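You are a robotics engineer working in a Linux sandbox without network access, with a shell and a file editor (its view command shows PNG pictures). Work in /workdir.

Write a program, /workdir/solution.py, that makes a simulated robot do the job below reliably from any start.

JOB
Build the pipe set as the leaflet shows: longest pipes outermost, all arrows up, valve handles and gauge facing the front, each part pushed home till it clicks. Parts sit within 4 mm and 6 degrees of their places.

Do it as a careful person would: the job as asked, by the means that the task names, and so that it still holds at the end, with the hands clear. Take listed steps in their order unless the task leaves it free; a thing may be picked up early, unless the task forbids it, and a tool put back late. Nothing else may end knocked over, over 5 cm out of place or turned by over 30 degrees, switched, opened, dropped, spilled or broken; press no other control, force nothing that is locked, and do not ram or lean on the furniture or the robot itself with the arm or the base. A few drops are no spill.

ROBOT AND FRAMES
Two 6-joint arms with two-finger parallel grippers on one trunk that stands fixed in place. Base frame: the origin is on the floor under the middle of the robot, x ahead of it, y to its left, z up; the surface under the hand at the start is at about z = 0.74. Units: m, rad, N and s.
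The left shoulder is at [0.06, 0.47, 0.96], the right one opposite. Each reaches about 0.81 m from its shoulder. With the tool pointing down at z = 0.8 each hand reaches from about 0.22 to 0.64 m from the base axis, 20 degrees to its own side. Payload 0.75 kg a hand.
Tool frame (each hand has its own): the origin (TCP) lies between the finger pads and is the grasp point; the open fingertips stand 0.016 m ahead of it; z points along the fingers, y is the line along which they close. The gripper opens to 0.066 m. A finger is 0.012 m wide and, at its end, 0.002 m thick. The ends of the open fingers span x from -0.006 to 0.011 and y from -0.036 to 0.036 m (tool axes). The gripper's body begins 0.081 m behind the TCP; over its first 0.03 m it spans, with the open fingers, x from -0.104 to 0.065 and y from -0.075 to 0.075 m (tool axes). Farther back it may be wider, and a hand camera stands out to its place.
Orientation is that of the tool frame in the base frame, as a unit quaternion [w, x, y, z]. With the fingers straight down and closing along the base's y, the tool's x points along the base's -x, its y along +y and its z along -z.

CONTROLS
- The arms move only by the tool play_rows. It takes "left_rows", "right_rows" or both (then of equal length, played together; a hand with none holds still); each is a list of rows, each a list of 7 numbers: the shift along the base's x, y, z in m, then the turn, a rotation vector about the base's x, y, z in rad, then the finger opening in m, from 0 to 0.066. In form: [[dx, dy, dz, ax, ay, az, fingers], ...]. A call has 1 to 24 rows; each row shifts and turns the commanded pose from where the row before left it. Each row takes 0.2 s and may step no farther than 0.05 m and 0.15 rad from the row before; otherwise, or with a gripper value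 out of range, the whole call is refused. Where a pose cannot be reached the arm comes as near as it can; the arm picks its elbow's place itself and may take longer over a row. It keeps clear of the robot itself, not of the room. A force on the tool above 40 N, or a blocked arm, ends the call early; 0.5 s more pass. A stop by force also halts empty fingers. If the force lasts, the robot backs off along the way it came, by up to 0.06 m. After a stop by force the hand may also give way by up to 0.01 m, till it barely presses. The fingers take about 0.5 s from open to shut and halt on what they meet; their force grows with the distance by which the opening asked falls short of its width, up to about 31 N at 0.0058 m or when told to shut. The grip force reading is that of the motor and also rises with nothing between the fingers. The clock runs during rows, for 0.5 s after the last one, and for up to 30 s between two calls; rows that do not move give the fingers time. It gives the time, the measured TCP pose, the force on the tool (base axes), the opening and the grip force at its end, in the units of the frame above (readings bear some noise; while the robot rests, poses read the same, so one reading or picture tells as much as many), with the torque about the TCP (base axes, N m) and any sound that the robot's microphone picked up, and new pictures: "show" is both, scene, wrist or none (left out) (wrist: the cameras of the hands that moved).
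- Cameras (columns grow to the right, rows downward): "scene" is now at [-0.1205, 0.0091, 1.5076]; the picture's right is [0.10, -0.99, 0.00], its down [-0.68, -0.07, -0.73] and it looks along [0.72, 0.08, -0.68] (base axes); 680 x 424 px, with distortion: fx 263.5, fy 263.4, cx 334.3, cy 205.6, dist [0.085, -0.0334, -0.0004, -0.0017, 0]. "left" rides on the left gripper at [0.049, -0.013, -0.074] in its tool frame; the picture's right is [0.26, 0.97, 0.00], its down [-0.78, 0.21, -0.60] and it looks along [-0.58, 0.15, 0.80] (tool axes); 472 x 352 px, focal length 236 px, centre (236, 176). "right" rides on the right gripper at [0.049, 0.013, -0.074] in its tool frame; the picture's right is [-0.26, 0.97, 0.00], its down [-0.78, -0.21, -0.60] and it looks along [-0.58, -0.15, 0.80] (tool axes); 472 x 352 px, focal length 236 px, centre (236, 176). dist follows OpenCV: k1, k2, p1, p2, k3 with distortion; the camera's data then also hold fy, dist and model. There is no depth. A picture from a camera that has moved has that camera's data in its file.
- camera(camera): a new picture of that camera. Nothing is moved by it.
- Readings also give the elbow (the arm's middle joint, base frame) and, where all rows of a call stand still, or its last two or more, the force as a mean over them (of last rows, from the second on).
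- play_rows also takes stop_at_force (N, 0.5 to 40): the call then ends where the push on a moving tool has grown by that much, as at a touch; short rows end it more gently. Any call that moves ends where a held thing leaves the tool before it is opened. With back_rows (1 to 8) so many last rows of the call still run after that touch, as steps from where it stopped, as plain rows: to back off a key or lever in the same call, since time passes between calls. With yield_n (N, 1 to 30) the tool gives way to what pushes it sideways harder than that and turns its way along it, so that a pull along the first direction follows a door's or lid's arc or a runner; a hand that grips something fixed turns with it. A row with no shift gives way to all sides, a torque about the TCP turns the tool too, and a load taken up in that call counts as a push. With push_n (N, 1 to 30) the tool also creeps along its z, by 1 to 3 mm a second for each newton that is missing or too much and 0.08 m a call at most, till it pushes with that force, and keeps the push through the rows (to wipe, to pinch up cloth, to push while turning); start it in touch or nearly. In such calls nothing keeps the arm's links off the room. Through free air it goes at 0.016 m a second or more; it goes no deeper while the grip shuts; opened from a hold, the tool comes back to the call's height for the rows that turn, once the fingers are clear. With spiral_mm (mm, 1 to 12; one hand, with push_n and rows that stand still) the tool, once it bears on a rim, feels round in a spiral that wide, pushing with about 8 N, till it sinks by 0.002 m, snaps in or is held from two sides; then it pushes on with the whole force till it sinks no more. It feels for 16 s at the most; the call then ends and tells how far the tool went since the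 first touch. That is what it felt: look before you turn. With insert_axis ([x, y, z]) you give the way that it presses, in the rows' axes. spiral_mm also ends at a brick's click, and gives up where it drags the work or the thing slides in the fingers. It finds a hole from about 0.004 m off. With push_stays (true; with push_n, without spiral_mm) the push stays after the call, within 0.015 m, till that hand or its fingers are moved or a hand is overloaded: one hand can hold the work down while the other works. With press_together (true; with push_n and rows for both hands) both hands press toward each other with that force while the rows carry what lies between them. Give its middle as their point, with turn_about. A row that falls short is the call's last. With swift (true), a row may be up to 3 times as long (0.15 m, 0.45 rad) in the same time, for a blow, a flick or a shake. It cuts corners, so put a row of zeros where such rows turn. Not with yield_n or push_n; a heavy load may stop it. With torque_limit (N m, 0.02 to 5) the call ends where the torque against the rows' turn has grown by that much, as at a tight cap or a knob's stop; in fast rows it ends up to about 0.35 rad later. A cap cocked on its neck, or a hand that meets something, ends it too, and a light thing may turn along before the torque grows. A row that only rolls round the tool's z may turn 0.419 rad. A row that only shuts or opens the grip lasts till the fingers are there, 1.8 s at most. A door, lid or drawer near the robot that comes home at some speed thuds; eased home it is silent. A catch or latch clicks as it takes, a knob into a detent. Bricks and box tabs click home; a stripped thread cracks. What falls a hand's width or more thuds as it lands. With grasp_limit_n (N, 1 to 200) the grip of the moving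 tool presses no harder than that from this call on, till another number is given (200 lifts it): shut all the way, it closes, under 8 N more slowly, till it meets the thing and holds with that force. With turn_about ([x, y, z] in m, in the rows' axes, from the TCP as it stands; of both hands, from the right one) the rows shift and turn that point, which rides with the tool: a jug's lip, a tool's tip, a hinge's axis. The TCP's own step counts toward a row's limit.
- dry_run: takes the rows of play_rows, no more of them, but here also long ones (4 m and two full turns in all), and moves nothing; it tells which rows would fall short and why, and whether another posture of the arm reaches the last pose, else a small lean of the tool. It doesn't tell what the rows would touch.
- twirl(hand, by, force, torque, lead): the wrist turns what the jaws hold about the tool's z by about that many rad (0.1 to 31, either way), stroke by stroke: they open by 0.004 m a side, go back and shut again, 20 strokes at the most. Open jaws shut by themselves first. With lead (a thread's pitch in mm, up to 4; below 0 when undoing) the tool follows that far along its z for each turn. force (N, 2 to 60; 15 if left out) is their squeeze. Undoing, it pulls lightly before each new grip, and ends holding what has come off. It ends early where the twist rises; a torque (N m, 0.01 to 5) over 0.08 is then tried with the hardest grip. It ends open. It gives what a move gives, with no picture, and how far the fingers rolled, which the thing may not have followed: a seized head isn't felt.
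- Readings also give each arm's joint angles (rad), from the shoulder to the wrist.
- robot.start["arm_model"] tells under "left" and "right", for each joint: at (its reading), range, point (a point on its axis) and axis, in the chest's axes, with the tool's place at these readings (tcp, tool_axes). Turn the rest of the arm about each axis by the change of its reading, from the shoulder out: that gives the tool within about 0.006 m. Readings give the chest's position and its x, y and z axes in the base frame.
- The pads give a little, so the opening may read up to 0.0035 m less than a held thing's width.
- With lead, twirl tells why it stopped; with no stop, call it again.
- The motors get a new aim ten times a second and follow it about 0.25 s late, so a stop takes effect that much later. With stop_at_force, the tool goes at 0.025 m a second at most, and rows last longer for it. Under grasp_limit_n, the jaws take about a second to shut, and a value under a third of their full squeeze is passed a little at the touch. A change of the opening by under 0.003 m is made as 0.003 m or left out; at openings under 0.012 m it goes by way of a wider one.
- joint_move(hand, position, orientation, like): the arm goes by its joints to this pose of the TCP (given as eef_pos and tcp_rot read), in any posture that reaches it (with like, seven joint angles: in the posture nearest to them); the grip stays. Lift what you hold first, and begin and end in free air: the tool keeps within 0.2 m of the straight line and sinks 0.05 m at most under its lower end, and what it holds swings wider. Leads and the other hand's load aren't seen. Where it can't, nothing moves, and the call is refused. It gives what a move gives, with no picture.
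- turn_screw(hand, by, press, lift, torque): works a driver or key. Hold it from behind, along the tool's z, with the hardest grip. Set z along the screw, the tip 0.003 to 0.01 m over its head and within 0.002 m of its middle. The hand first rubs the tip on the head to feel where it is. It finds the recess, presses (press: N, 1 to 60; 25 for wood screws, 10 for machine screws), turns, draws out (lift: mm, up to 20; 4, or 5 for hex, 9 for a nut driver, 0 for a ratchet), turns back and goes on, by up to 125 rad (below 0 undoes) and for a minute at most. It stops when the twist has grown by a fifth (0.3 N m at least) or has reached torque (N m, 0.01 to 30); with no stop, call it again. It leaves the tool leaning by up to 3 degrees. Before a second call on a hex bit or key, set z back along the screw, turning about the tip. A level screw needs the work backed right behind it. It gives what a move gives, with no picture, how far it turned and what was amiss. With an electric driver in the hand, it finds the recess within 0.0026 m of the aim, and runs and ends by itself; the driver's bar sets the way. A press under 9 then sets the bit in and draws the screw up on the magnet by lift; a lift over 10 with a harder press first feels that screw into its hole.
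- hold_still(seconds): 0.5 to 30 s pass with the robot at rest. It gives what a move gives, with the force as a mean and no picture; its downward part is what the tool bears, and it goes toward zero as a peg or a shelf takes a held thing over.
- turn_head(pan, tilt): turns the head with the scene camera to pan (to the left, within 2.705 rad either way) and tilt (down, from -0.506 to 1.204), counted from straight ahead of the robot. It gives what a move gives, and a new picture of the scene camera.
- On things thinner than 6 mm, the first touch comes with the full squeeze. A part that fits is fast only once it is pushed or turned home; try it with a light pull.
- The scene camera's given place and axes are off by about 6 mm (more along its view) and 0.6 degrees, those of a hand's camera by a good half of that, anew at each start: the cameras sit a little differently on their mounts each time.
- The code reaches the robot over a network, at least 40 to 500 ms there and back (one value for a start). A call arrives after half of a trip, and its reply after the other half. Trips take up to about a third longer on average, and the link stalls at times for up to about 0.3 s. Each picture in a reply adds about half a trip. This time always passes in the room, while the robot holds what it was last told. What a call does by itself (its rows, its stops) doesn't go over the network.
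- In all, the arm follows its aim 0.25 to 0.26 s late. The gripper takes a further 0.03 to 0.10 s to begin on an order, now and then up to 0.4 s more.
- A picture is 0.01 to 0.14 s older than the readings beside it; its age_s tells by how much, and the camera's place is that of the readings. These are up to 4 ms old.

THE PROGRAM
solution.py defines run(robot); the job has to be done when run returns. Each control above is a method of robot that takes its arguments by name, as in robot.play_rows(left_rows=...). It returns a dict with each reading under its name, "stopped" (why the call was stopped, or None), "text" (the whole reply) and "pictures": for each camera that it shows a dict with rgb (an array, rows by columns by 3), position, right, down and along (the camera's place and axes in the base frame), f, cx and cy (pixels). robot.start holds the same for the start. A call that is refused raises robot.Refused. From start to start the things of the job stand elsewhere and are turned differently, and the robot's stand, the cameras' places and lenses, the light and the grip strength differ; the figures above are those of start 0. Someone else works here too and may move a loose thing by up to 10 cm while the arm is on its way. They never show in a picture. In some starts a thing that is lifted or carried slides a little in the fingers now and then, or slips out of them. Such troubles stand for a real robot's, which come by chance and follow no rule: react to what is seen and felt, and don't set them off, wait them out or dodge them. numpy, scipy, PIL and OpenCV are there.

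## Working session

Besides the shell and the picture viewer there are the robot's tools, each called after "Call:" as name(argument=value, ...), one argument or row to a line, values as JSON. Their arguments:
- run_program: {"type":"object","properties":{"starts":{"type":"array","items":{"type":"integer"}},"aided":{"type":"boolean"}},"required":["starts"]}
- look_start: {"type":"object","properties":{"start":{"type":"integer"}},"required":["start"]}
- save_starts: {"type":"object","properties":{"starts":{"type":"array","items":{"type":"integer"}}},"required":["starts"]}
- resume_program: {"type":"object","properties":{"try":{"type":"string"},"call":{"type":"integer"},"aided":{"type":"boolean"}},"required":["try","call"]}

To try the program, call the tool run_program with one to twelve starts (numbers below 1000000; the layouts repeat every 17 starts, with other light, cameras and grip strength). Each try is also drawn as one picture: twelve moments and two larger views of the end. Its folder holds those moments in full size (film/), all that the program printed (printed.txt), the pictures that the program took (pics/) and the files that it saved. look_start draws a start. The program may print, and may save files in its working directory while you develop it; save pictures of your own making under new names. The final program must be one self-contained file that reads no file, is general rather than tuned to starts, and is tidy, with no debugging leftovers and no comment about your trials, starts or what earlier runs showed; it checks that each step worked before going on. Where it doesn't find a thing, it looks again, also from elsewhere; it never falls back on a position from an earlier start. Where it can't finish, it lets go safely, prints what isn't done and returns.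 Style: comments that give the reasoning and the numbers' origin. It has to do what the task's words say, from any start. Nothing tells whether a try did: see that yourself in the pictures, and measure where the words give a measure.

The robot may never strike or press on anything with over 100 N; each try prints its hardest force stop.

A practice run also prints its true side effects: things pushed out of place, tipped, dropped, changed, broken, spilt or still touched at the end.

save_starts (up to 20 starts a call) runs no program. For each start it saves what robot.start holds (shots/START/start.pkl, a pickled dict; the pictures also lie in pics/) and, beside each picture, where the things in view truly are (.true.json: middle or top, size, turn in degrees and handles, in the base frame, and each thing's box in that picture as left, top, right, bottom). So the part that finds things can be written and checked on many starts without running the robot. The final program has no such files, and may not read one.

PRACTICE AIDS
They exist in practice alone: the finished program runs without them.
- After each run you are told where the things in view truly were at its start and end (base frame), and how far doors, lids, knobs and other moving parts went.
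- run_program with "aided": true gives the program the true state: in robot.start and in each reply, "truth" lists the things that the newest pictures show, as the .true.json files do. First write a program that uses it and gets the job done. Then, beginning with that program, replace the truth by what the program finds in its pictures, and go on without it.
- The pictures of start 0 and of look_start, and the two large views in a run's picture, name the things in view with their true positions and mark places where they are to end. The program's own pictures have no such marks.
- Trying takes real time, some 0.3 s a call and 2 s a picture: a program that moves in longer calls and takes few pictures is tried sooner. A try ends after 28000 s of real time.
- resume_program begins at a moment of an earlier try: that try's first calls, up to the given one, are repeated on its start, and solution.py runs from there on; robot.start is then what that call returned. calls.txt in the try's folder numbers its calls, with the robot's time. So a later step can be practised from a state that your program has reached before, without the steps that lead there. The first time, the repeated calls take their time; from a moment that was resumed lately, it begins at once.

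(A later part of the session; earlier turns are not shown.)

```bash
cd /workdir && wc -l dev/s/*.py && cat dev/s/p1_maths.py dev/s/p2_shapes.py
```

```text
   166 dev/s/p1_maths.py
   290 dev/s/p2_shapes.py
   219 dev/s/p3_arms.py
   180 dev/s/p4_views.py
   174 dev/s/p5_fit.py
   235 dev/s/p6_find.py
   144 dev/s/p7_space.py
   165 dev/s/p8_world.py
   243 dev/s/p9_grips.py
   474 dev/s/pa_work.py
    82 dev/s/pb_job.py
  2372 total
"""Builds the push-fit pipe set of the leaflet with two soft arms and their hand cameras.

1. Both hands look over the table. The pictures calibrate the arms and show where everything is.
2. If the board bars the way to a part, or its sockets are out of reach, it is drawn aside.
3. Each part, in the leaflet's order, is looked at closely, picked up, passed to the other hand or
   set down where its grip has to change, lined up under both cameras and pushed till it clicks.
4. After any trouble the hands back off, the place is looked at again and the step is planned anew.
"""
import itertools
from contextlib import contextmanager, suppress
from dataclasses import dataclass
from functools import cached_property

import cv2
import numpy as np
from scipy.ndimage import binary_erosion
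from scipy.sparse.csgraph import dijkstra
from scipy.spatial import ConvexHull, cKDTree
from scipy.spatial.transform import Rotation

# ----------------------------------------------------------------------------------------------
# Poses. A pose is a 4 x 4 matrix; the helpers also take stacks of them. Units: m, rad, N.
# ----------------------------------------------------------------------------------------------

MM, DEG = 1e-3, np.pi / 180
X, Y, Z = np.eye(3)
RNG = np.random.default_rng(0)
LOG = CHECK = lambda *a: None  #D


def norm(v):
    return np.linalg.norm(v, axis=-1)


def unit(v):
    return v / (norm(v)[..., None] + 1e-12)


def rot(v):
    """Rotation vector to matrix."""
    v = np.asarray(v, float)
    return Rotation.from_rotvec(v.reshape(-1, 3)).as_matrix().reshape(v.shape + (3,))


def rotvec(R):
    return Rotation.from_matrix(R.reshape(-1, 3, 3)).as_rotvec().reshape(R.shape[:-1])


def spin(axis, angle):
    """Rotation about the coordinate axis number 0, 1 or 2."""
    R = np.zeros(np.shape(angle) + (3, 3))
    j, k = (axis + 1) % 3, (axis + 2) % 3
    R[..., axis, axis] = 1
    R[..., j, j] = R[..., k, k] = np.cos(angle)
    R[..., k, j] = np.sin(angle)
    R[..., j, k] = -R[..., k, j]
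    return R


def along(axis):
    """A rotation that takes z to the given direction."""
    z = unit(np.asarray(axis, float))
    x = unit(np.cross(Y if abs(z[1]) < 0.9 else Z, z))
    return np.column_stack([x, np.cross(z, x), z])


def pose(p=(0, 0, 0), R=np.eye(3)):
    T = np.zeros(np.broadcast_shapes(np.shape(p)[:-1], np.shape(R)[:-2]) + (4, 4))
    T[..., :3, :3], T[..., :3, 3], T[..., 3, 3] = R, p, 1
    return T


def inv(T):
    R = np.swapaxes(T[..., :3, :3], -1, -2)
    return pose(-(R @ T[..., :3, 3:])[..., 0], R)


def apply(T, points):
    """Points of a frame in its parent frame; a stack of poses gives a stack of point sets."""
    points = np.asarray(points)
    shift = T[..., None, :3, 3] if points.ndim > 1 else T[..., :3, 3]
    return points @ np.swapaxes(T[..., :3, :3], -1, -2) + shift


def moved(T, twist, pivot):
    """T shifted by twist[:3] and turned by twist[3:] about the pivot, all in the parent frame."""
    R = rot(twist[..., 3:])
    return pose(pivot + twist[..., :3] - (R @ pivot[..., None])[..., 0], R) @ T


def angle_between(a, b):
    return np.arccos(np.clip((unit(a) * unit(b)).sum(-1), -1, 1))


def turn_between(a, b):
    """The least turn, as a rotation vector, that takes direction a to b."""
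    return unit(np.cross(a, b)) * angle_between(a, b)[..., None]


def thinned(points, gap):
    """Indices that keep one point in each cube of that size."""
    return np.unique(np.floor(points / gap).astype(int) @ [1, 1 << 20, 1 << 40], return_index=True)[1]


# ----------------------------------------------------------------------------------------------
# Kinematics. The lengths and ranges are those of robot.start["arm_model"]. Joints: waist,
# shoulder, elbow, forearm roll, wrist pitch, hand roll.
# ----------------------------------------------------------------------------------------------

SHOULDER = {"left": np.array([0.06, 0.47, 0.96]), "right": np.array([0.06, -0.47, 0.96])}
UPPER_ARM, FOREARM, HAND = np.array([0.06, 0, 0.3]), 0.3, 0.1997
FLANGE_TO_TOOL = spin(1, np.pi / 2)
# Rows are Cartesian, and the arm tracks them badly with a straight wrist or elbow. So the wrist
# pitch stays on its positive side and the elbow a little bent.
Q_LOW = np.array([-1.7, -1.5, 0.42, -2.9, 0.30, -2.9])
Q_HIGH = np.array([1.7, 1.23, 2.95, 2.9, 2.10, 2.9])


def chain(side, q):
    """A point on each joint's axis, the axes, and the tool pose."""
    q = np.moveaxis(np.asarray(q), -1, 0)
    R, frames = np.eye(3), []
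    for axis, angle in zip((2, 1, 1, 0, 1, 0), (q[0], q[1], q[2] - np.pi / 2, q[3], q[4], q[5])):
        R = R @ spin(axis, angle)
        frames.append((R, R[..., axis]))
    elbow = SHOULDER[side] + frames[1][0] @ UPPER_ARM
    wrist = elbow + FOREARM * frames[3][1]
    shoulder = np.broadcast_to(SHOULDER[side], elbow.shape)
    return (np.stack([shoulder, shoulder, elbow, wrist, wrist, wrist], -2),
            np.stack([axis for _, axis in frames], -2),
            pose(wrist + HAND * R[..., 0], R @ FLANGE_TO_TOOL))


def tool_pose(side, q):
    return chain(side, q)[2]


def jacobian(side, q, point=None):
    """How a point of the tool (the TCP if none is given) shifts and turns with each joint."""
    origins, axes, T = chain(side, q)
    lever = (T[:3, 3] if point is None else point) - origins
    return np.hstack([np.cross(axes, lever), axes]).T


def joints_for(side, T):
    """Inverse kinematics, elbow up. Beyond reach the elbow comes out straight, so out of range."""
    R = T[..., :3, :3] @ FLANGE_TO_TOOL.T
    w = T[..., :3, 3] - HAND * R[..., 0] - SHOULDER[side]
    a, b, d = norm(UPPER_ARM), FOREARM, norm(w)
    waist = np.arctan2(w[..., 1], w[..., 0])
    lean = np.arccos(w[..., 2] / d) - np.arccos(np.clip((a * a + d * d - b * b) / (2 * a * d), -1, 1))
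    shoulder = lean - np.arctan2(UPPER_ARM[0], UPPER_ARM[2])
    elbow = lean + np.arccos(np.clip((d * d - a * a - b * b) / (2 * a * b), -1, 1)) - shoulder
    M = np.swapaxes(spin(2, waist) @ spin(1, shoulder + elbow - np.pi / 2), -1, -2) @ R
    return np.stack([waist, shoulder, elbow, np.arctan2(M[..., 1, 0], -M[..., 2, 0]),
                     np.arccos(np.clip(M[..., 0, 0], -1, 1)), np.arctan2(M[..., 0, 1], M[..., 0, 2])], -1)


def leeway(q):
    """How far the nearest joint is from the end of its range; below 0 the pose is out of reach."""
    return np.minimum(q - Q_LOW, Q_HIGH - q).min(-1)


def tool_axes(azimuth, pitch):
    """Fingers leaning from straight down by pitch towards the azimuth, closing level, camera below."""
    return spin(2, azimuth) @ spin(1, np.pi - np.asarray(pitch))
# ----------------------------------------------------------------------------------------------
# Shapes. Everything is made of turned and of convex solids, given in mm as measured in close-up
# pictures. They serve to recognise things, to fit their edges and to keep clear of them.
# ----------------------------------------------------------------------------------------------

TABLE, WOOD, WHITE, COPPER, RED, BLUE, YELLOW, GREY, BORE, ROBOT, OTHER = range(11)


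class Lathe:
    """A turned solid. Rows: from z, to z, radius there, radius here, material."""

    def __init__(self, rows, at=(0, 0, 0), axis=Z):
        self.T = pose(np.array(at) * MM, along(axis))
        rows = np.array(rows, float)
        self.z0, self.z1, self.r0, self.r1 = rows[:, :4].T * MM
        self.material = rows[:, 4].astype(int)
        self.slope = (self.r1 - self.r0) / (self.z1 - self.z0)
        low, high = self.z0.min(), self.z1.max()
        self.centre = apply(self.T, Z * (low + high) / 2)
        self.radius = np.hypot((high - low) / 2, max(self.r0.max(), self.r1.max()))
        self.circles = sorted(set(zip(np.r_[self.z0, self.z1], np.r_[self.r0, self.r1])))

    def cast(self, eye, rays):
        """Distance and material of the first hit of each ray."""
        o, d = (eye - self.T[:3, 3]) @ self.T[:3, :3], rays @ self.T[:3, :3]
        dz, r = d[:, 2:] + 1e-12, self.r0 + self.slope * (o[2] - self.z0)
        dd, od, oo = (d[:, :2] ** 2).sum(1)[:, None], (d[:, :2] @ o[:2])[:, None], o[:2] @ o[:2]
        a, b = dd - (self.slope * dz) ** 2, od - r * self.slope * dz
        disc = b * b - a * (oo - r * r)
        t = (-b - np.sqrt(np.maximum(disc, 0))) / (a + 1e-15)
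        z = o[2] + t * dz
        t = np.where((disc > 0) & (z >= self.z0) & (z <= self.z1) & (t > 0), t, np.inf)
        cap = (np.where(dz > 0, self.z0, self.z1) - o[2]) / dz
        on_cap = (oo + 2 * cap * od + cap * cap * dd < np.where(dz > 0, self.r0, self.r1) ** 2) & (cap > 0)
        t = np.where(on_cap, cap, t)
        return t.min(1), self.material[t.argmin(1)]

    def edges(self, eye, gap):
        """Points and tangents of all rims, and of the flanks as they are seen from the eye."""
        o, points, tangents = (eye - self.T[:3, 3]) @ self.T[:3, :3], [], []
        for z, r in self.circles:
            out = ring(r, gap)
            points.append(r * out + z * Z)
            tangents.append(out[:, [1, 0, 2]] * [-1, 1, 0])
        for z0, z1, r0, slope in zip(self.z0, self.z1, self.r0, self.slope):
            cosine, h = (r0 + slope * (o[2] - z0)) / (norm(o[:2]) + 1e-9), spread(z1 - z0, gap)
            for sign in (-1, 1) if abs(cosine) < 1 else ():
                out = spin(2, np.arctan2(o[1], o[0]) + sign * np.arccos(cosine))[:, 0]
                points.append(r0 * out + z0 * Z + np.outer(h, slope * out + Z))
                tangents.append(np.outer(np.ones(len(h)), unit(slope * out + Z)))
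        return apply(self.T, np.vstack(points)), np.vstack(tangents) @ self.T[:3, :3].T

    def skin(self, gap):
        """Points and normals all over each row, hidden ones included, and their materials."""
        found = []
        for z0, z1, r0, r1, slope, material in zip(self.z0, self.z1, self.r0, self.r1, self.slope, self.material):
            hoops = [(z0 + h, r0 + slope * h, 1, -slope) for h in spread(z1 - z0, gap, 1)]
            hoops += [(z, r, 0, up) for z, rim, up in ((z0, r0, -1), (z1, r1, 1)) for r in rim - spread(rim, gap)]
            for z, r, outward, up in hoops:
                out = ring(r, gap)
                found.append(np.c_[r * out + z * Z, unit(outward * out + up * Z), np.full(len(out), material)])
        found = np.vstack(found)
        return apply(self.T, found[:, :3]), found[:, 3:6] @ self.T[:3, :3].T, found[:, 6].astype(int)

    def contains(self, points):
        p = apply(inv(self.T), points)
        r, z = norm(p[:, :2])[:, None], p[:, 2:]
        return ((z > self.z0) & (z < self.z1) & (r < self.r0 + self.slope * (z - self.z0))).any(1)


class Hull:
    """The convex solid spanned by its corners."""

    def __init__(self, corners, material):
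        self.corners, self.material = np.array(corners, float) * MM, material
        hull = ConvexHull(self.corners)
        self.planes, face = np.unique(hull.equations.round(7), axis=0, return_inverse=True)
        self.triangles, self.normals = self.corners[hull.simplices], hull.equations[:, :3]
        face = face.ravel()
        self.lines = [np.delete(self.triangles[i], k, 0) for i, beside in enumerate(hull.neighbors)
                      for k, j in enumerate(beside) if face[i] < face[j]]
        self.centre = self.corners.mean(0)
        self.radius = norm(self.corners - self.centre).max()

    def cast(self, eye, rays):
        rate = rays @ self.planes[:, :3].T + 1e-12
        t = -(self.planes[:, :3] @ eye + self.planes[:, 3]) / rate
        enter, leave = np.where(rate < 0, t, -np.inf).max(1), np.where(rate > 0, t, np.inf).min(1)
        return np.where((enter < leave) & (enter > 0), enter, np.inf), np.full(len(rays), self.material)

    def edges(self, eye, gap):
        found = [(a + np.outer(h, unit(b - a)), np.outer(np.ones(len(h)), unit(b - a)))
                 for a, b in self.lines for h in [spread(norm(b - a), gap)]]
        return tuple(np.vstack(x) for x in zip(*found))

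    def skin(self, gap):
        points, normals = [], []
        for (a, b, c), normal in zip(self.triangles, self.normals):
            u, v = np.meshgrid(*(spread(norm(e), gap / 2, 1) / norm(e) for e in (b - a, c - a)))
            p = (a + u[..., None] * (b - a) + v[..., None] * (c - a))[u + v <= 1]
            points.append(p[thinned(p, gap)])
            normals.append(np.tile(normal, (len(points[-1]), 1)))
        return np.vstack(points), np.vstack(normals), np.full(sum(map(len, points)), self.material)

    def contains(self, points):
        return (points @ self.planes[:, :3].T + self.planes[:, 3] < 0).all(1)


def spread(length, gap, at_least=0):
    """Evenly spread places along a length, about a gap apart."""
    n = max(round(length / gap), at_least)
    return (np.arange(n) + 0.5) * length / max(n, 1)


def ring(radius, gap):
    """Outward directions round a circle, about a gap apart."""
    return spin(2, spread(2 * np.pi, gap / radius, 3))[..., 0]


def box(x, y, z, material):
    return Hull(list(itertools.product(x, y, z)), material)


def cast(eye, rays, things):
    """Distance, material and index of the first thing that each ray hits. Things: (solids, pose)."""
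    depth, material, which = np.full(len(rays), 9.0), np.full(len(rays), TABLE), np.full(len(rays), -1)
    for k, (solids, T) in enumerate(things):
        o, d = (eye - T[:3, 3]) @ T[:3, :3], rays @ T[:3, :3]
        centres, radii = np.array([s.centre for s in solids]) - o, np.array([s.radius for s in solids])
        near = (centres @ d.T) ** 2 > ((centres ** 2).sum(1) - radii ** 2)[:, None]
        for solid, i in zip(solids, map(np.flatnonzero, near)):
            if len(i):
                t, m = solid.cast(o, d[i])
                first = t < depth[i]
                depth[i[first]], material[i[first]], which[i[first]] = t[first], m[first], k
    return depth, material, which


SKIN_GAP = 2.5


class Shape:
    """Solids, with points on their common surface.

    Twins are the turns (rotation vectors) after which it looks much the same. A half turn about
    the axis flip changes next to nothing in its outline; signs may name the spot (a box, in mm)
    in which arrow heads or a dial tell those two ways apart.
    """

    def __init__(self, solids, twins=(), flip=None, signs=None):
        self.solids, self.flip, self.signs = solids, None, None
        points, normals, materials = (np.concatenate(x) for x in zip(*(s.skin(SKIN_GAP * MM) for s in solids)))
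        bare = ~np.any([s.contains(points + normals * 0.02 * MM) for s in solids], 0)
        self.points, self.normals, self.materials = points[bare], normals[bare], materials[bare]
        self.centre = (self.points.min(0) + self.points.max(0)) / 2
        self.radius, self.area = norm(self.points - self.centre).max(), bare.sum() * SKIN_GAP ** 2
        self.twins = [self.turned(turn) for turn in twins]
        if flip is not None:
            self.flip = self.turned(np.pi * flip)
        if signs:
            marked = box(*signs, OTHER).contains(self.points)
            self.signs, self.sign_normals = self.points[marked], self.normals[marked]

    def turned(self, turn):
        return moved(np.eye(4), np.r_[0, 0, 0, turn], self.centre * Z)


PIPE_RADIUS = 7.5
DEPTH = 27     # how far a pipe is in a socket when it has clicked
BEND = 38      # from a socket's mouth to the middle of its tee or elbow
PITCH = 90     # from one socket of the board to the next
RUN_Y, RUN_Z = 5, 37  # the axis of the pipe runs on the board
BOARD_HALF = np.array([205, 50]) * MM


def socket(mouth, inward, length, nut=WHITE):
    """A push-fit end: dark bore, collet, ribbed nut, collar, and the fitting's body as far as length."""
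    return Lathe([(-0.05, 0, 7.7, 7.7, BORE), (0, 2, 11, 11, WHITE), (2, 2.8, 9.7, 9.7, WHITE),
                  (2.8, 10.6, 10.4, 14.4, nut), (10.6, 24.5, 14.7, 14.7, nut), (24.5, 27.3, 14.2, 14.2, WHITE),
                  (27.3, length, 11, 11, WHITE)], mouth, inward)


def knee(at):
    """The ball at the corner of an elbow."""
    z = np.array([-10.9, -8, -3, 3, 8, 10.9])
    r = np.sqrt(11 ** 2 - z ** 2)
    return Lathe(np.c_[z[:-1], z[1:], r[:-1], r[1:], np.full(5, WHITE)], at)


def rod(start, end, radius, material):
    axis = np.subtract(end, start)
    return Lathe([(0, norm(axis), radius, radius, material)], start, axis)


def board_solids():
    """x runs from HOT to COLD, and the labels are at the front, which is -y."""
    solids = [box((-205, 205), (-50, 50), (0, 18), WOOD)]
    for side, colour in ((-1, RED), (1, BLUE)):
        def run(x, z=RUN_Z):
            return side * x, RUN_Y, z
        solids += [box((side * 25, side * 155), (-45, -23), (18, 18.2), colour), knee(run(45)),
                   socket(run(45 + BEND), -side * X, BEND), socket(run(135 - BEND), side * X, BEND),
                   socket(run(135 + BEND), -side * X, BEND), rod(run(83), run(97), PIPE_RADIUS, COPPER),
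                   rod(run(173), run(205), PIPE_RADIUS, COPPER)]
        solids += [socket(run(x, RUN_Z + BEND), -Z, BEND) for x in (45, 135)]
        solids += [Hull([(side * x + dx, RUN_Y + s * y, z) for dx in (-5, 5) for s in (-1, 1)
                         for y, z in ((9.5, 18), (9.5, 41), (4, 46.5))], WHITE) for x in (90, 186)]
    return solids


def pipe_solids(length, body, tape):
    r, cuts = PIPE_RADIUS, (0, length - 51, length - 29.7, length)
    bore = 6.8 if body == COPPER else 5.3
    return [Lathe([(a, b, r, r, m) for a, b, m in zip(cuts, cuts[1:], (body, tape, body))]
                  + [(-0.05, length + 0.05, bore, bore, BORE)])]


def cover_solids(colour):
    return [Lathe([(0, 0.8, 13.6, 14.2, colour), (0.8, 8.7, 14.2, 14.2, colour), (8.7, 12.7, 14.2, 12.3, colour),
                   (-0.05, 12.75, 7.7, 7.7, BORE)])]


def valve_solids(colour):
    head, shaft = [(-9.7, 42), (9.7, 42), (0, 56.4)], list(itertools.product((-4.3, 4.3), (21, 42)))
    return [socket((0, 0, 0), Z, 38), socket((0, 0, 76), -Z, 38), rod((0, 0, 38), (0, -16.4, 38), 7.6, WHITE),
            *(Hull([(x, y, z) for x, z in outline for y in (-24, -16.4)], colour) for outline in (head, shaft))]


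def check_valve_solids():
    return [socket((0, 0, 0), Z, 31.3), socket((0, 0, 82), -Z, 31.3), rod((0, 0, 31.3), (0, 0, 50.7), 12.6, YELLOW)]


def gauge_solids():
    corners = 12 * spin(2, np.arange(6) * np.pi / 3)[..., 0]
    case = [(-12.5, -3.4, 24.5, 24.5, WHITE), (-3.4, 9.6, 23.6, 23.6, WHITE), (9.6, 11.4, 23.6, 22.1, WHITE)]
    return [socket((0, 0, 0), Z, 34), Hull([*(corners + 34 * Z), *(corners + 41.4 * Z)], YELLOW),
            box((-6.1, 6.1), (-6.1, 6.1), (41.4, 54), YELLOW), Lathe(case, (0, 0, 77.1), Y)]


def plug_solids():
    return [Lathe([(0, 30, PIPE_RADIUS, PIPE_RADIUS, GREY), (30, 48, 9.4, 9.4, GREY)])]


def bridge_solids():
    solids = [rod((-7, 0, BEND), (7, 0, BEND), PIPE_RADIUS, COPPER)]
    for side, colour in ((-1, RED), (1, BLUE)):
        solids += [socket((side * 45, 0, 0), Z, BEND, colour), socket((side * 7, 0, BEND), side * X, BEND),
                   knee((side * 45, 0, BEND))]
    return solids


def pipe_stand_solids():
    return [box((-98, 98), (-55.5, 55.5), (0, 26), WOOD)]


def peg_board_solids():
    pegs = ((-72, -42), (-3.5, -42), (64, -42), (-73, 42), (16, 42), (75, 42))
    return [box((-100, 100), (-67.5, 67.5), (0, 12), WOOD), *(rod((*p, 12), (*p, 32), 6, WOOD) for p in pegs)]


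# A finger, by slices along the tool's z: z, x from, x to, and how far its inner and outer faces
# lie beyond half the opening. From the task's figures and the other hand's view of it.
FINGER = np.array([(16, -1, 8, 0, 2), (0, -7, 12, 0.5, 9), (-17.5, -14, 16, 2, 17), (-37.5, -24, 24, 4.5, 25),
                   (-52, -29, 28, 6, 28), (-72, -23, 21, 6, 28)])
# The rest of the hand as boxes: cross bar, motor, the big and the small camera, wrist.
HAND_BOXES = [((-37, 21), (-76, 76), (-96, -72)), ((-42, 14), (-24, 24), (-135, -96)),
              ((-122, -42), (-26, 26), (-138, -96)), ((21, 63), (-25, 25), (-92, -70)),
              ((-26, 26), (-26, 26), (-205, -135))]
FINGERS = [[Hull([(x, side * y, z) for z, *s in FINGER for x in s[:2] for y in s[2:]], ROBOT)] for side in (-1, 1)]
HAND_SOLIDS = [box(*b, ROBOT) for b in HAND_BOXES]


def finger_balls():
    """Balls (centre, radius) that fill the finger on the +y side."""
    balls = []
    for z in (14.5, 11, 7, 2, -4, -11, -19, -29, -41, -54, -66):
        x0, x1, y0, y1 = (np.interp(-z, -FINGER[:, 0], FINGER[:, k]) for k in range(1, 5))
        r = (y1 - y0) / 2
        balls += [(x, y0 + r, z, r) for x in np.linspace(x0 + 0.8 * r, x1 - 0.8 * r, 3)]
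    return np.array(balls) * MM


def box_balls(sides):
    """Balls that fill a box, a little proud of its faces so as to cover most of its corners."""
    r = min(b - a for a, b in sides) / 2
    grid = [np.linspace(a + r, b - r, int(np.ceil((b - a - 2 * r) / (1.5 * r))) + 1) for a, b in sides]
    return np.array([(*c, 1.2 * r) for c in itertools.product(*grid)]) * MM


FINGER_BALLS, BODY_BALLS = finger_balls(), np.vstack([box_balls(b) for b in HAND_BOXES])
```

```bash
cd /workdir && cat dev/s/p3_arms.py
```

```text
# ----------------------------------------------------------------------------------------------
# The arms. Paths are planned in true joint angles and sent as rows that make up for the joints'
# offsets, sag and friction.
# ----------------------------------------------------------------------------------------------

WIDE, EMPTY = 0.066, 0.005  # finger openings; no part is thinner than 13 mm
# Fitted to where the joints come to rest after moves in free air. A joint stops short of its aim
# by its sag and by its band of friction; the second rows are per N m of the arm's own weight on it.
# The bands are taken on the low side, so that corrections close in rather than swing.
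SAG = np.array([(0, -3, -3.5, -1, -0.5, 0), (0, -2.4, -1.2, -12.5, -11.6, -8.9)]) * 1e-3
BAND = np.array([(4.2, 1.5, 6, 1.5, 1, 3), (0, 1.35, 0, 2, 0, 0)]) * 1e-3
STIFFNESS = np.array([90, 205, 215, 40, 95, 20])  # N m / rad
# The most that is planned for one row: two thirds of the limits, which leaves room for the above.
ROW_SHIFT, ROW_TURN = 0.034, 0.11


class Trouble(Exception):
    """A step did not go as planned; the caller looks again and tries anew."""


def from_quaternion(q):
    return Rotation.from_quat(np.roll(q, -1)).as_matrix()


def twist_between(A, B):
    """Shift and turn, in base axes, that take pose A to pose B."""
    return np.concatenate([B[..., :3, 3] - A[..., :3, 3],
                           rotvec(B[..., :3, :3] @ np.swapaxes(A[..., :3, :3], -1, -2))], -1)


def lag(side, q, going=0):
    """How far each joint's aim must lie from q, for joints that are going up (1), down (-1) or neither."""
    origins, axes, T = chain(side, q)
    # Rough masses of the upper arm, the forearm and the hand, and how many joints bear each.
    lumps = ((0.8, origins[1:3].mean(0), 2), (0.7, origins[2:4].mean(0), 3), (0.9, apply(T, (-0.015, 0, -0.12)), 6))
    weight = sum((np.cross(at - origins, -9.8 * mass * Z) * axes).sum(1) * (np.arange(6) < n) for mass, at, n in lumps)
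    return SAG[0] + SAG[1] * weight + going * (BAND[0] + BAND[1] * abs(weight))


class Arm:
    def __init__(self, side, reply):
        self.side = side
        self.signs = np.array([-1, 1, 1, -1, 1, -1]) if side == "left" else np.ones(6)  # it reads mirrored
        self.errors = np.zeros(12)  # of the six joint readings, then of the camera's mount
        self.opening, self.held, self.palette = WIDE, None, Palette()
        self.release = WIDE  # the opening that lets go of what it holds
        self.fumbles = 0     # the troubles since it last took hold of something
        self.way_out = None  # while it is in a tight spot: the pose to which it backs off
        self.read(reply)
        picture = reply["pictures"][side]
        axes = rot(rotvec(np.column_stack([picture[k] for k in ("right", "down", "along")])))
        self.mount = inv(tool_pose(side, self.reading)) @ pose(picture["position"], axes)
        self.assume(self.reading + lag(side, self.q))

    def read(self, reply):
        q = np.delete(reply[self.side + "_joint angles"], 2) * self.signs
        T = pose(reply[self.side + "_eef_pos"], from_quaternion(reply[self.side + "_tcp_rot"]))
        # The angles are rounded to 1 mrad but the position to 0.1 mm, so that sharpens them.
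        weight = 1 / np.repeat([1e-4, 1e-3, 5e-4], [3, 3, 6])
        A = np.vstack([jacobian(self.side, q), np.eye(6)]) * weight[:, None]
        b = np.r_[twist_between(tool_pose(self.side, q), T), np.zeros(6)] * weight
        self.reading = q + np.linalg.lstsq(A, b, rcond=None)[0]
        self.force = np.array(reply.get(self.side + "_mean force", reply[self.side + "_ft_force"]))
        self.torque = np.array(reply[self.side + "_torque"])
        self.width = reply[self.side + "_gripper_width"]
        self.squeeze = reply[self.side + "_gripper_force"]  #D

    @property
    def q(self):
        return self.reading + self.errors[:6]

    @property
    def T(self):
        return tool_pose(self.side, self.q)

    def camera(self):
        """The camera's pose in the tool frame."""
        return moved(self.mount, self.errors[6:], self.mount[:3, 3])

    def assume(self, aim):
        """Take this as the motors' aim, from which the next rows count."""
        self.aim, self.bias, self.going = aim, np.zeros(6), np.zeros(6)

    def give(self, force, torque=(0, 0, 0), point=None):
        """How far the joints' aim must lie ahead for the tool to press that hard."""
        return jacobian(self.side, self.q, point).T @ np.r_[force, torque] / STIFFNESS

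    def rows_to(self, aim):
        n = 1
        while True:
            T = tool_pose(self.side, np.linspace(self.aim, aim, n + 1))
            steps = twist_between(T[:-1], T[1:])
            if norm(steps[:, :3]).max() < 0.049 and norm(steps[:, 3:]).max() < 0.148:
                self.aim = aim
                return [[*map(float, step), self.opening] for step in steps]
            n += 1

    def rows_along(self, path, loads=0):
        """Rows through the path's joint angles, each joint aimed ahead in the way that it is going."""
        rows, turned_at = [], self.q
        for q, load in zip(path, np.broadcast_to(loads, np.shape(path))):
            moves = abs(q - turned_at) > 0.7e-3
            self.going = np.where(moves, np.sign(q - turned_at), self.going)
            turned_at = np.where(moves, q, turned_at)
            rows += self.rows_to(q - self.errors[:6] + lag(self.side, q, self.going) + self.bias + load)
        return rows

    def learn(self, wanted):
        """Allow from now on for half of what a move in free air missed by."""
        self.bias = np.clip(self.bias + np.clip(0.5 * (wanted - self.q), -0.004, 0.004), -0.02, 0.02)

    def rest(self, n):
        return [[0, 0, 0, 0, 0, 0, self.opening]] * n

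    def line(self, *poses):
        """Joint angles along straight lines from here through the poses."""
        T = [self.T]
        for B in poses:
            A, step = T[-1], twist_between(T[-1], B)
            share = np.linspace(0, 1, int(norm(step[:3]) / 0.005) + 3)[1:, None]
            T += list(moved(A, share * step, A[:3, 3]))
        Q = joints_for(self.side, np.array(T))
        if leeway(Q[1:]).min() < min(leeway(self.q), 0) - 0.12 or abs(np.diff(Q, axis=0)).max() > 0.6:
            raise Trouble("the %s arm cannot reach along that line" % self.side)
        return Q


def paced(side, Q, row_shift=ROW_SHIFT):
    """One point of a finely divided joint path for each row, easing in and out."""
    T = tool_pose(side, Q)
    steps = twist_between(T[:-1], T[1:])
    rows = np.max([norm(steps[:, :3]) / row_shift, norm(steps[:, 3:]) / ROW_TURN,
                   abs(np.diff(Q, axis=0)).max(1) / 0.16], 0) + 1e-6
    done = np.r_[0, np.cumsum(rows)]
    n = int(np.ceil(done[-1])) + 2
    speed = np.minimum(np.minimum(np.arange(n), np.arange(n)[::-1]) + 1, 3)
    at = np.cumsum(speed) / speed.sum() * done[-1]
    return np.column_stack([np.interp(at, done, column) for column in Q.T])


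class Rig:
    """The robot, with the state of both arms."""

    def __init__(self, robot):
        self.robot = robot
        self.arms = [Arm(side, robot.start) for side in SHOULDER]
        self.clicked = False

    def other(self, arm):
        return self.arms[arm is self.arms[0]]

    def note(self, reply):
        for arm in self.arms:
            arm.read(reply)
        self.clicked |= any(sound in str(reply.get("heard")) for sound in ("snap", "click"))
        LOG('      heard', reply["heard"]) if reply.get("heard") else 0  #D
        return reply

    def play(self, rows, **options):
        """Play rows ({arm: rows}) in as few calls as may be."""
        n = max(map(len, rows.values()))
        for part in np.array_split(np.arange(n), -(-n // 24)):
            sent = {arm.side + "_rows": (r + arm.rest(n - len(r)))[part[0]:part[-1] + 1] for arm, r in rows.items()}
            try:
                reply = self.note(self.robot.play_rows(**sent, **options))
                problem = reply["stopped"] or "short" in reply["text"] and "a row fell short"
            except self.robot.Refused as refusal:
                problem = str(refusal)
            problem = problem or any(arm.held and arm.width < EMPTY for arm in self.arms) and "the part has slipped out"
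            if problem:
                # The motors' aim is not where the rows would have left it; their torques tell where it is.
                for arm in rows:
                    arm.assume(arm.reading + lag(arm.side, arm.q) - arm.give(arm.force, arm.torque))
                raise Trouble(problem)
        return reply

    def follow(self, paths):
        """Move through free air along paced paths ({arm: path})."""
        self.play({arm: arm.rows_along(path) + arm.rest(1) for arm, path in paths.items()})
        for arm, path in paths.items():
            arm.learn(path[-1])

    def straight(self, arm, *poses, speed=0.02):
        self.follow({arm: paced(arm.side, arm.line(*poses), speed)})

    def settle(self, arm, goal):
        """Small moves, till the tool is about as near to its goal as friction allows, or rests on something."""
        for _ in range(3):
            if arm.force[2] > 10:  # in free air, friction makes it read up to 7 N
                return self.relax(arm)
            if norm(goal[:3, 3] - arm.T[:3, 3]) < 1.2 * MM:
                return
            self.follow({arm: np.tile(arm.line(goal)[-1], (3, 1))})

    def relax(self, arm):
        """Aim the motors at where the joints are, so that the tool stops pressing."""
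        arm.going = np.zeros(6)
        self.play({arm: arm.rows_along([arm.q]) + arm.rest(1)})

    def set_opening(self, arm, opening):
        arm.opening = float(np.clip(opening, 0, WIDE))
        self.play({arm: arm.rest(2)})

    def jump(self, arm, q):
        """A joint move. Unlike rows it names a pose outright, so the aim is known exactly after it."""
        aim = q - arm.errors[:6] + lag(arm.side, q)
        T = tool_pose(arm.side, aim)
        try:
            self.note(self.robot.joint_move(
                hand=arm.side, position=T[:3, 3].tolist(), like=np.insert(aim * arm.signs, 2, 0).tolist(),
                orientation=np.roll(Rotation.from_matrix(T[:3, :3]).as_quat(), 1).tolist()))
            arm.assume(aim)
        except self.robot.Refused:
            self.follow({arm: paced(arm.side, np.linspace(arm.q, q, 20))})

    def pictures(self, *arms):
        """Views of these arms' cameras, all from the same moment."""
        reply = self.play({arm: arm.rest(1) for arm in arms}, show="wrist")
        return [View(reply["pictures"][arm.side], arm, self.other(arm)) for arm in arms]
```

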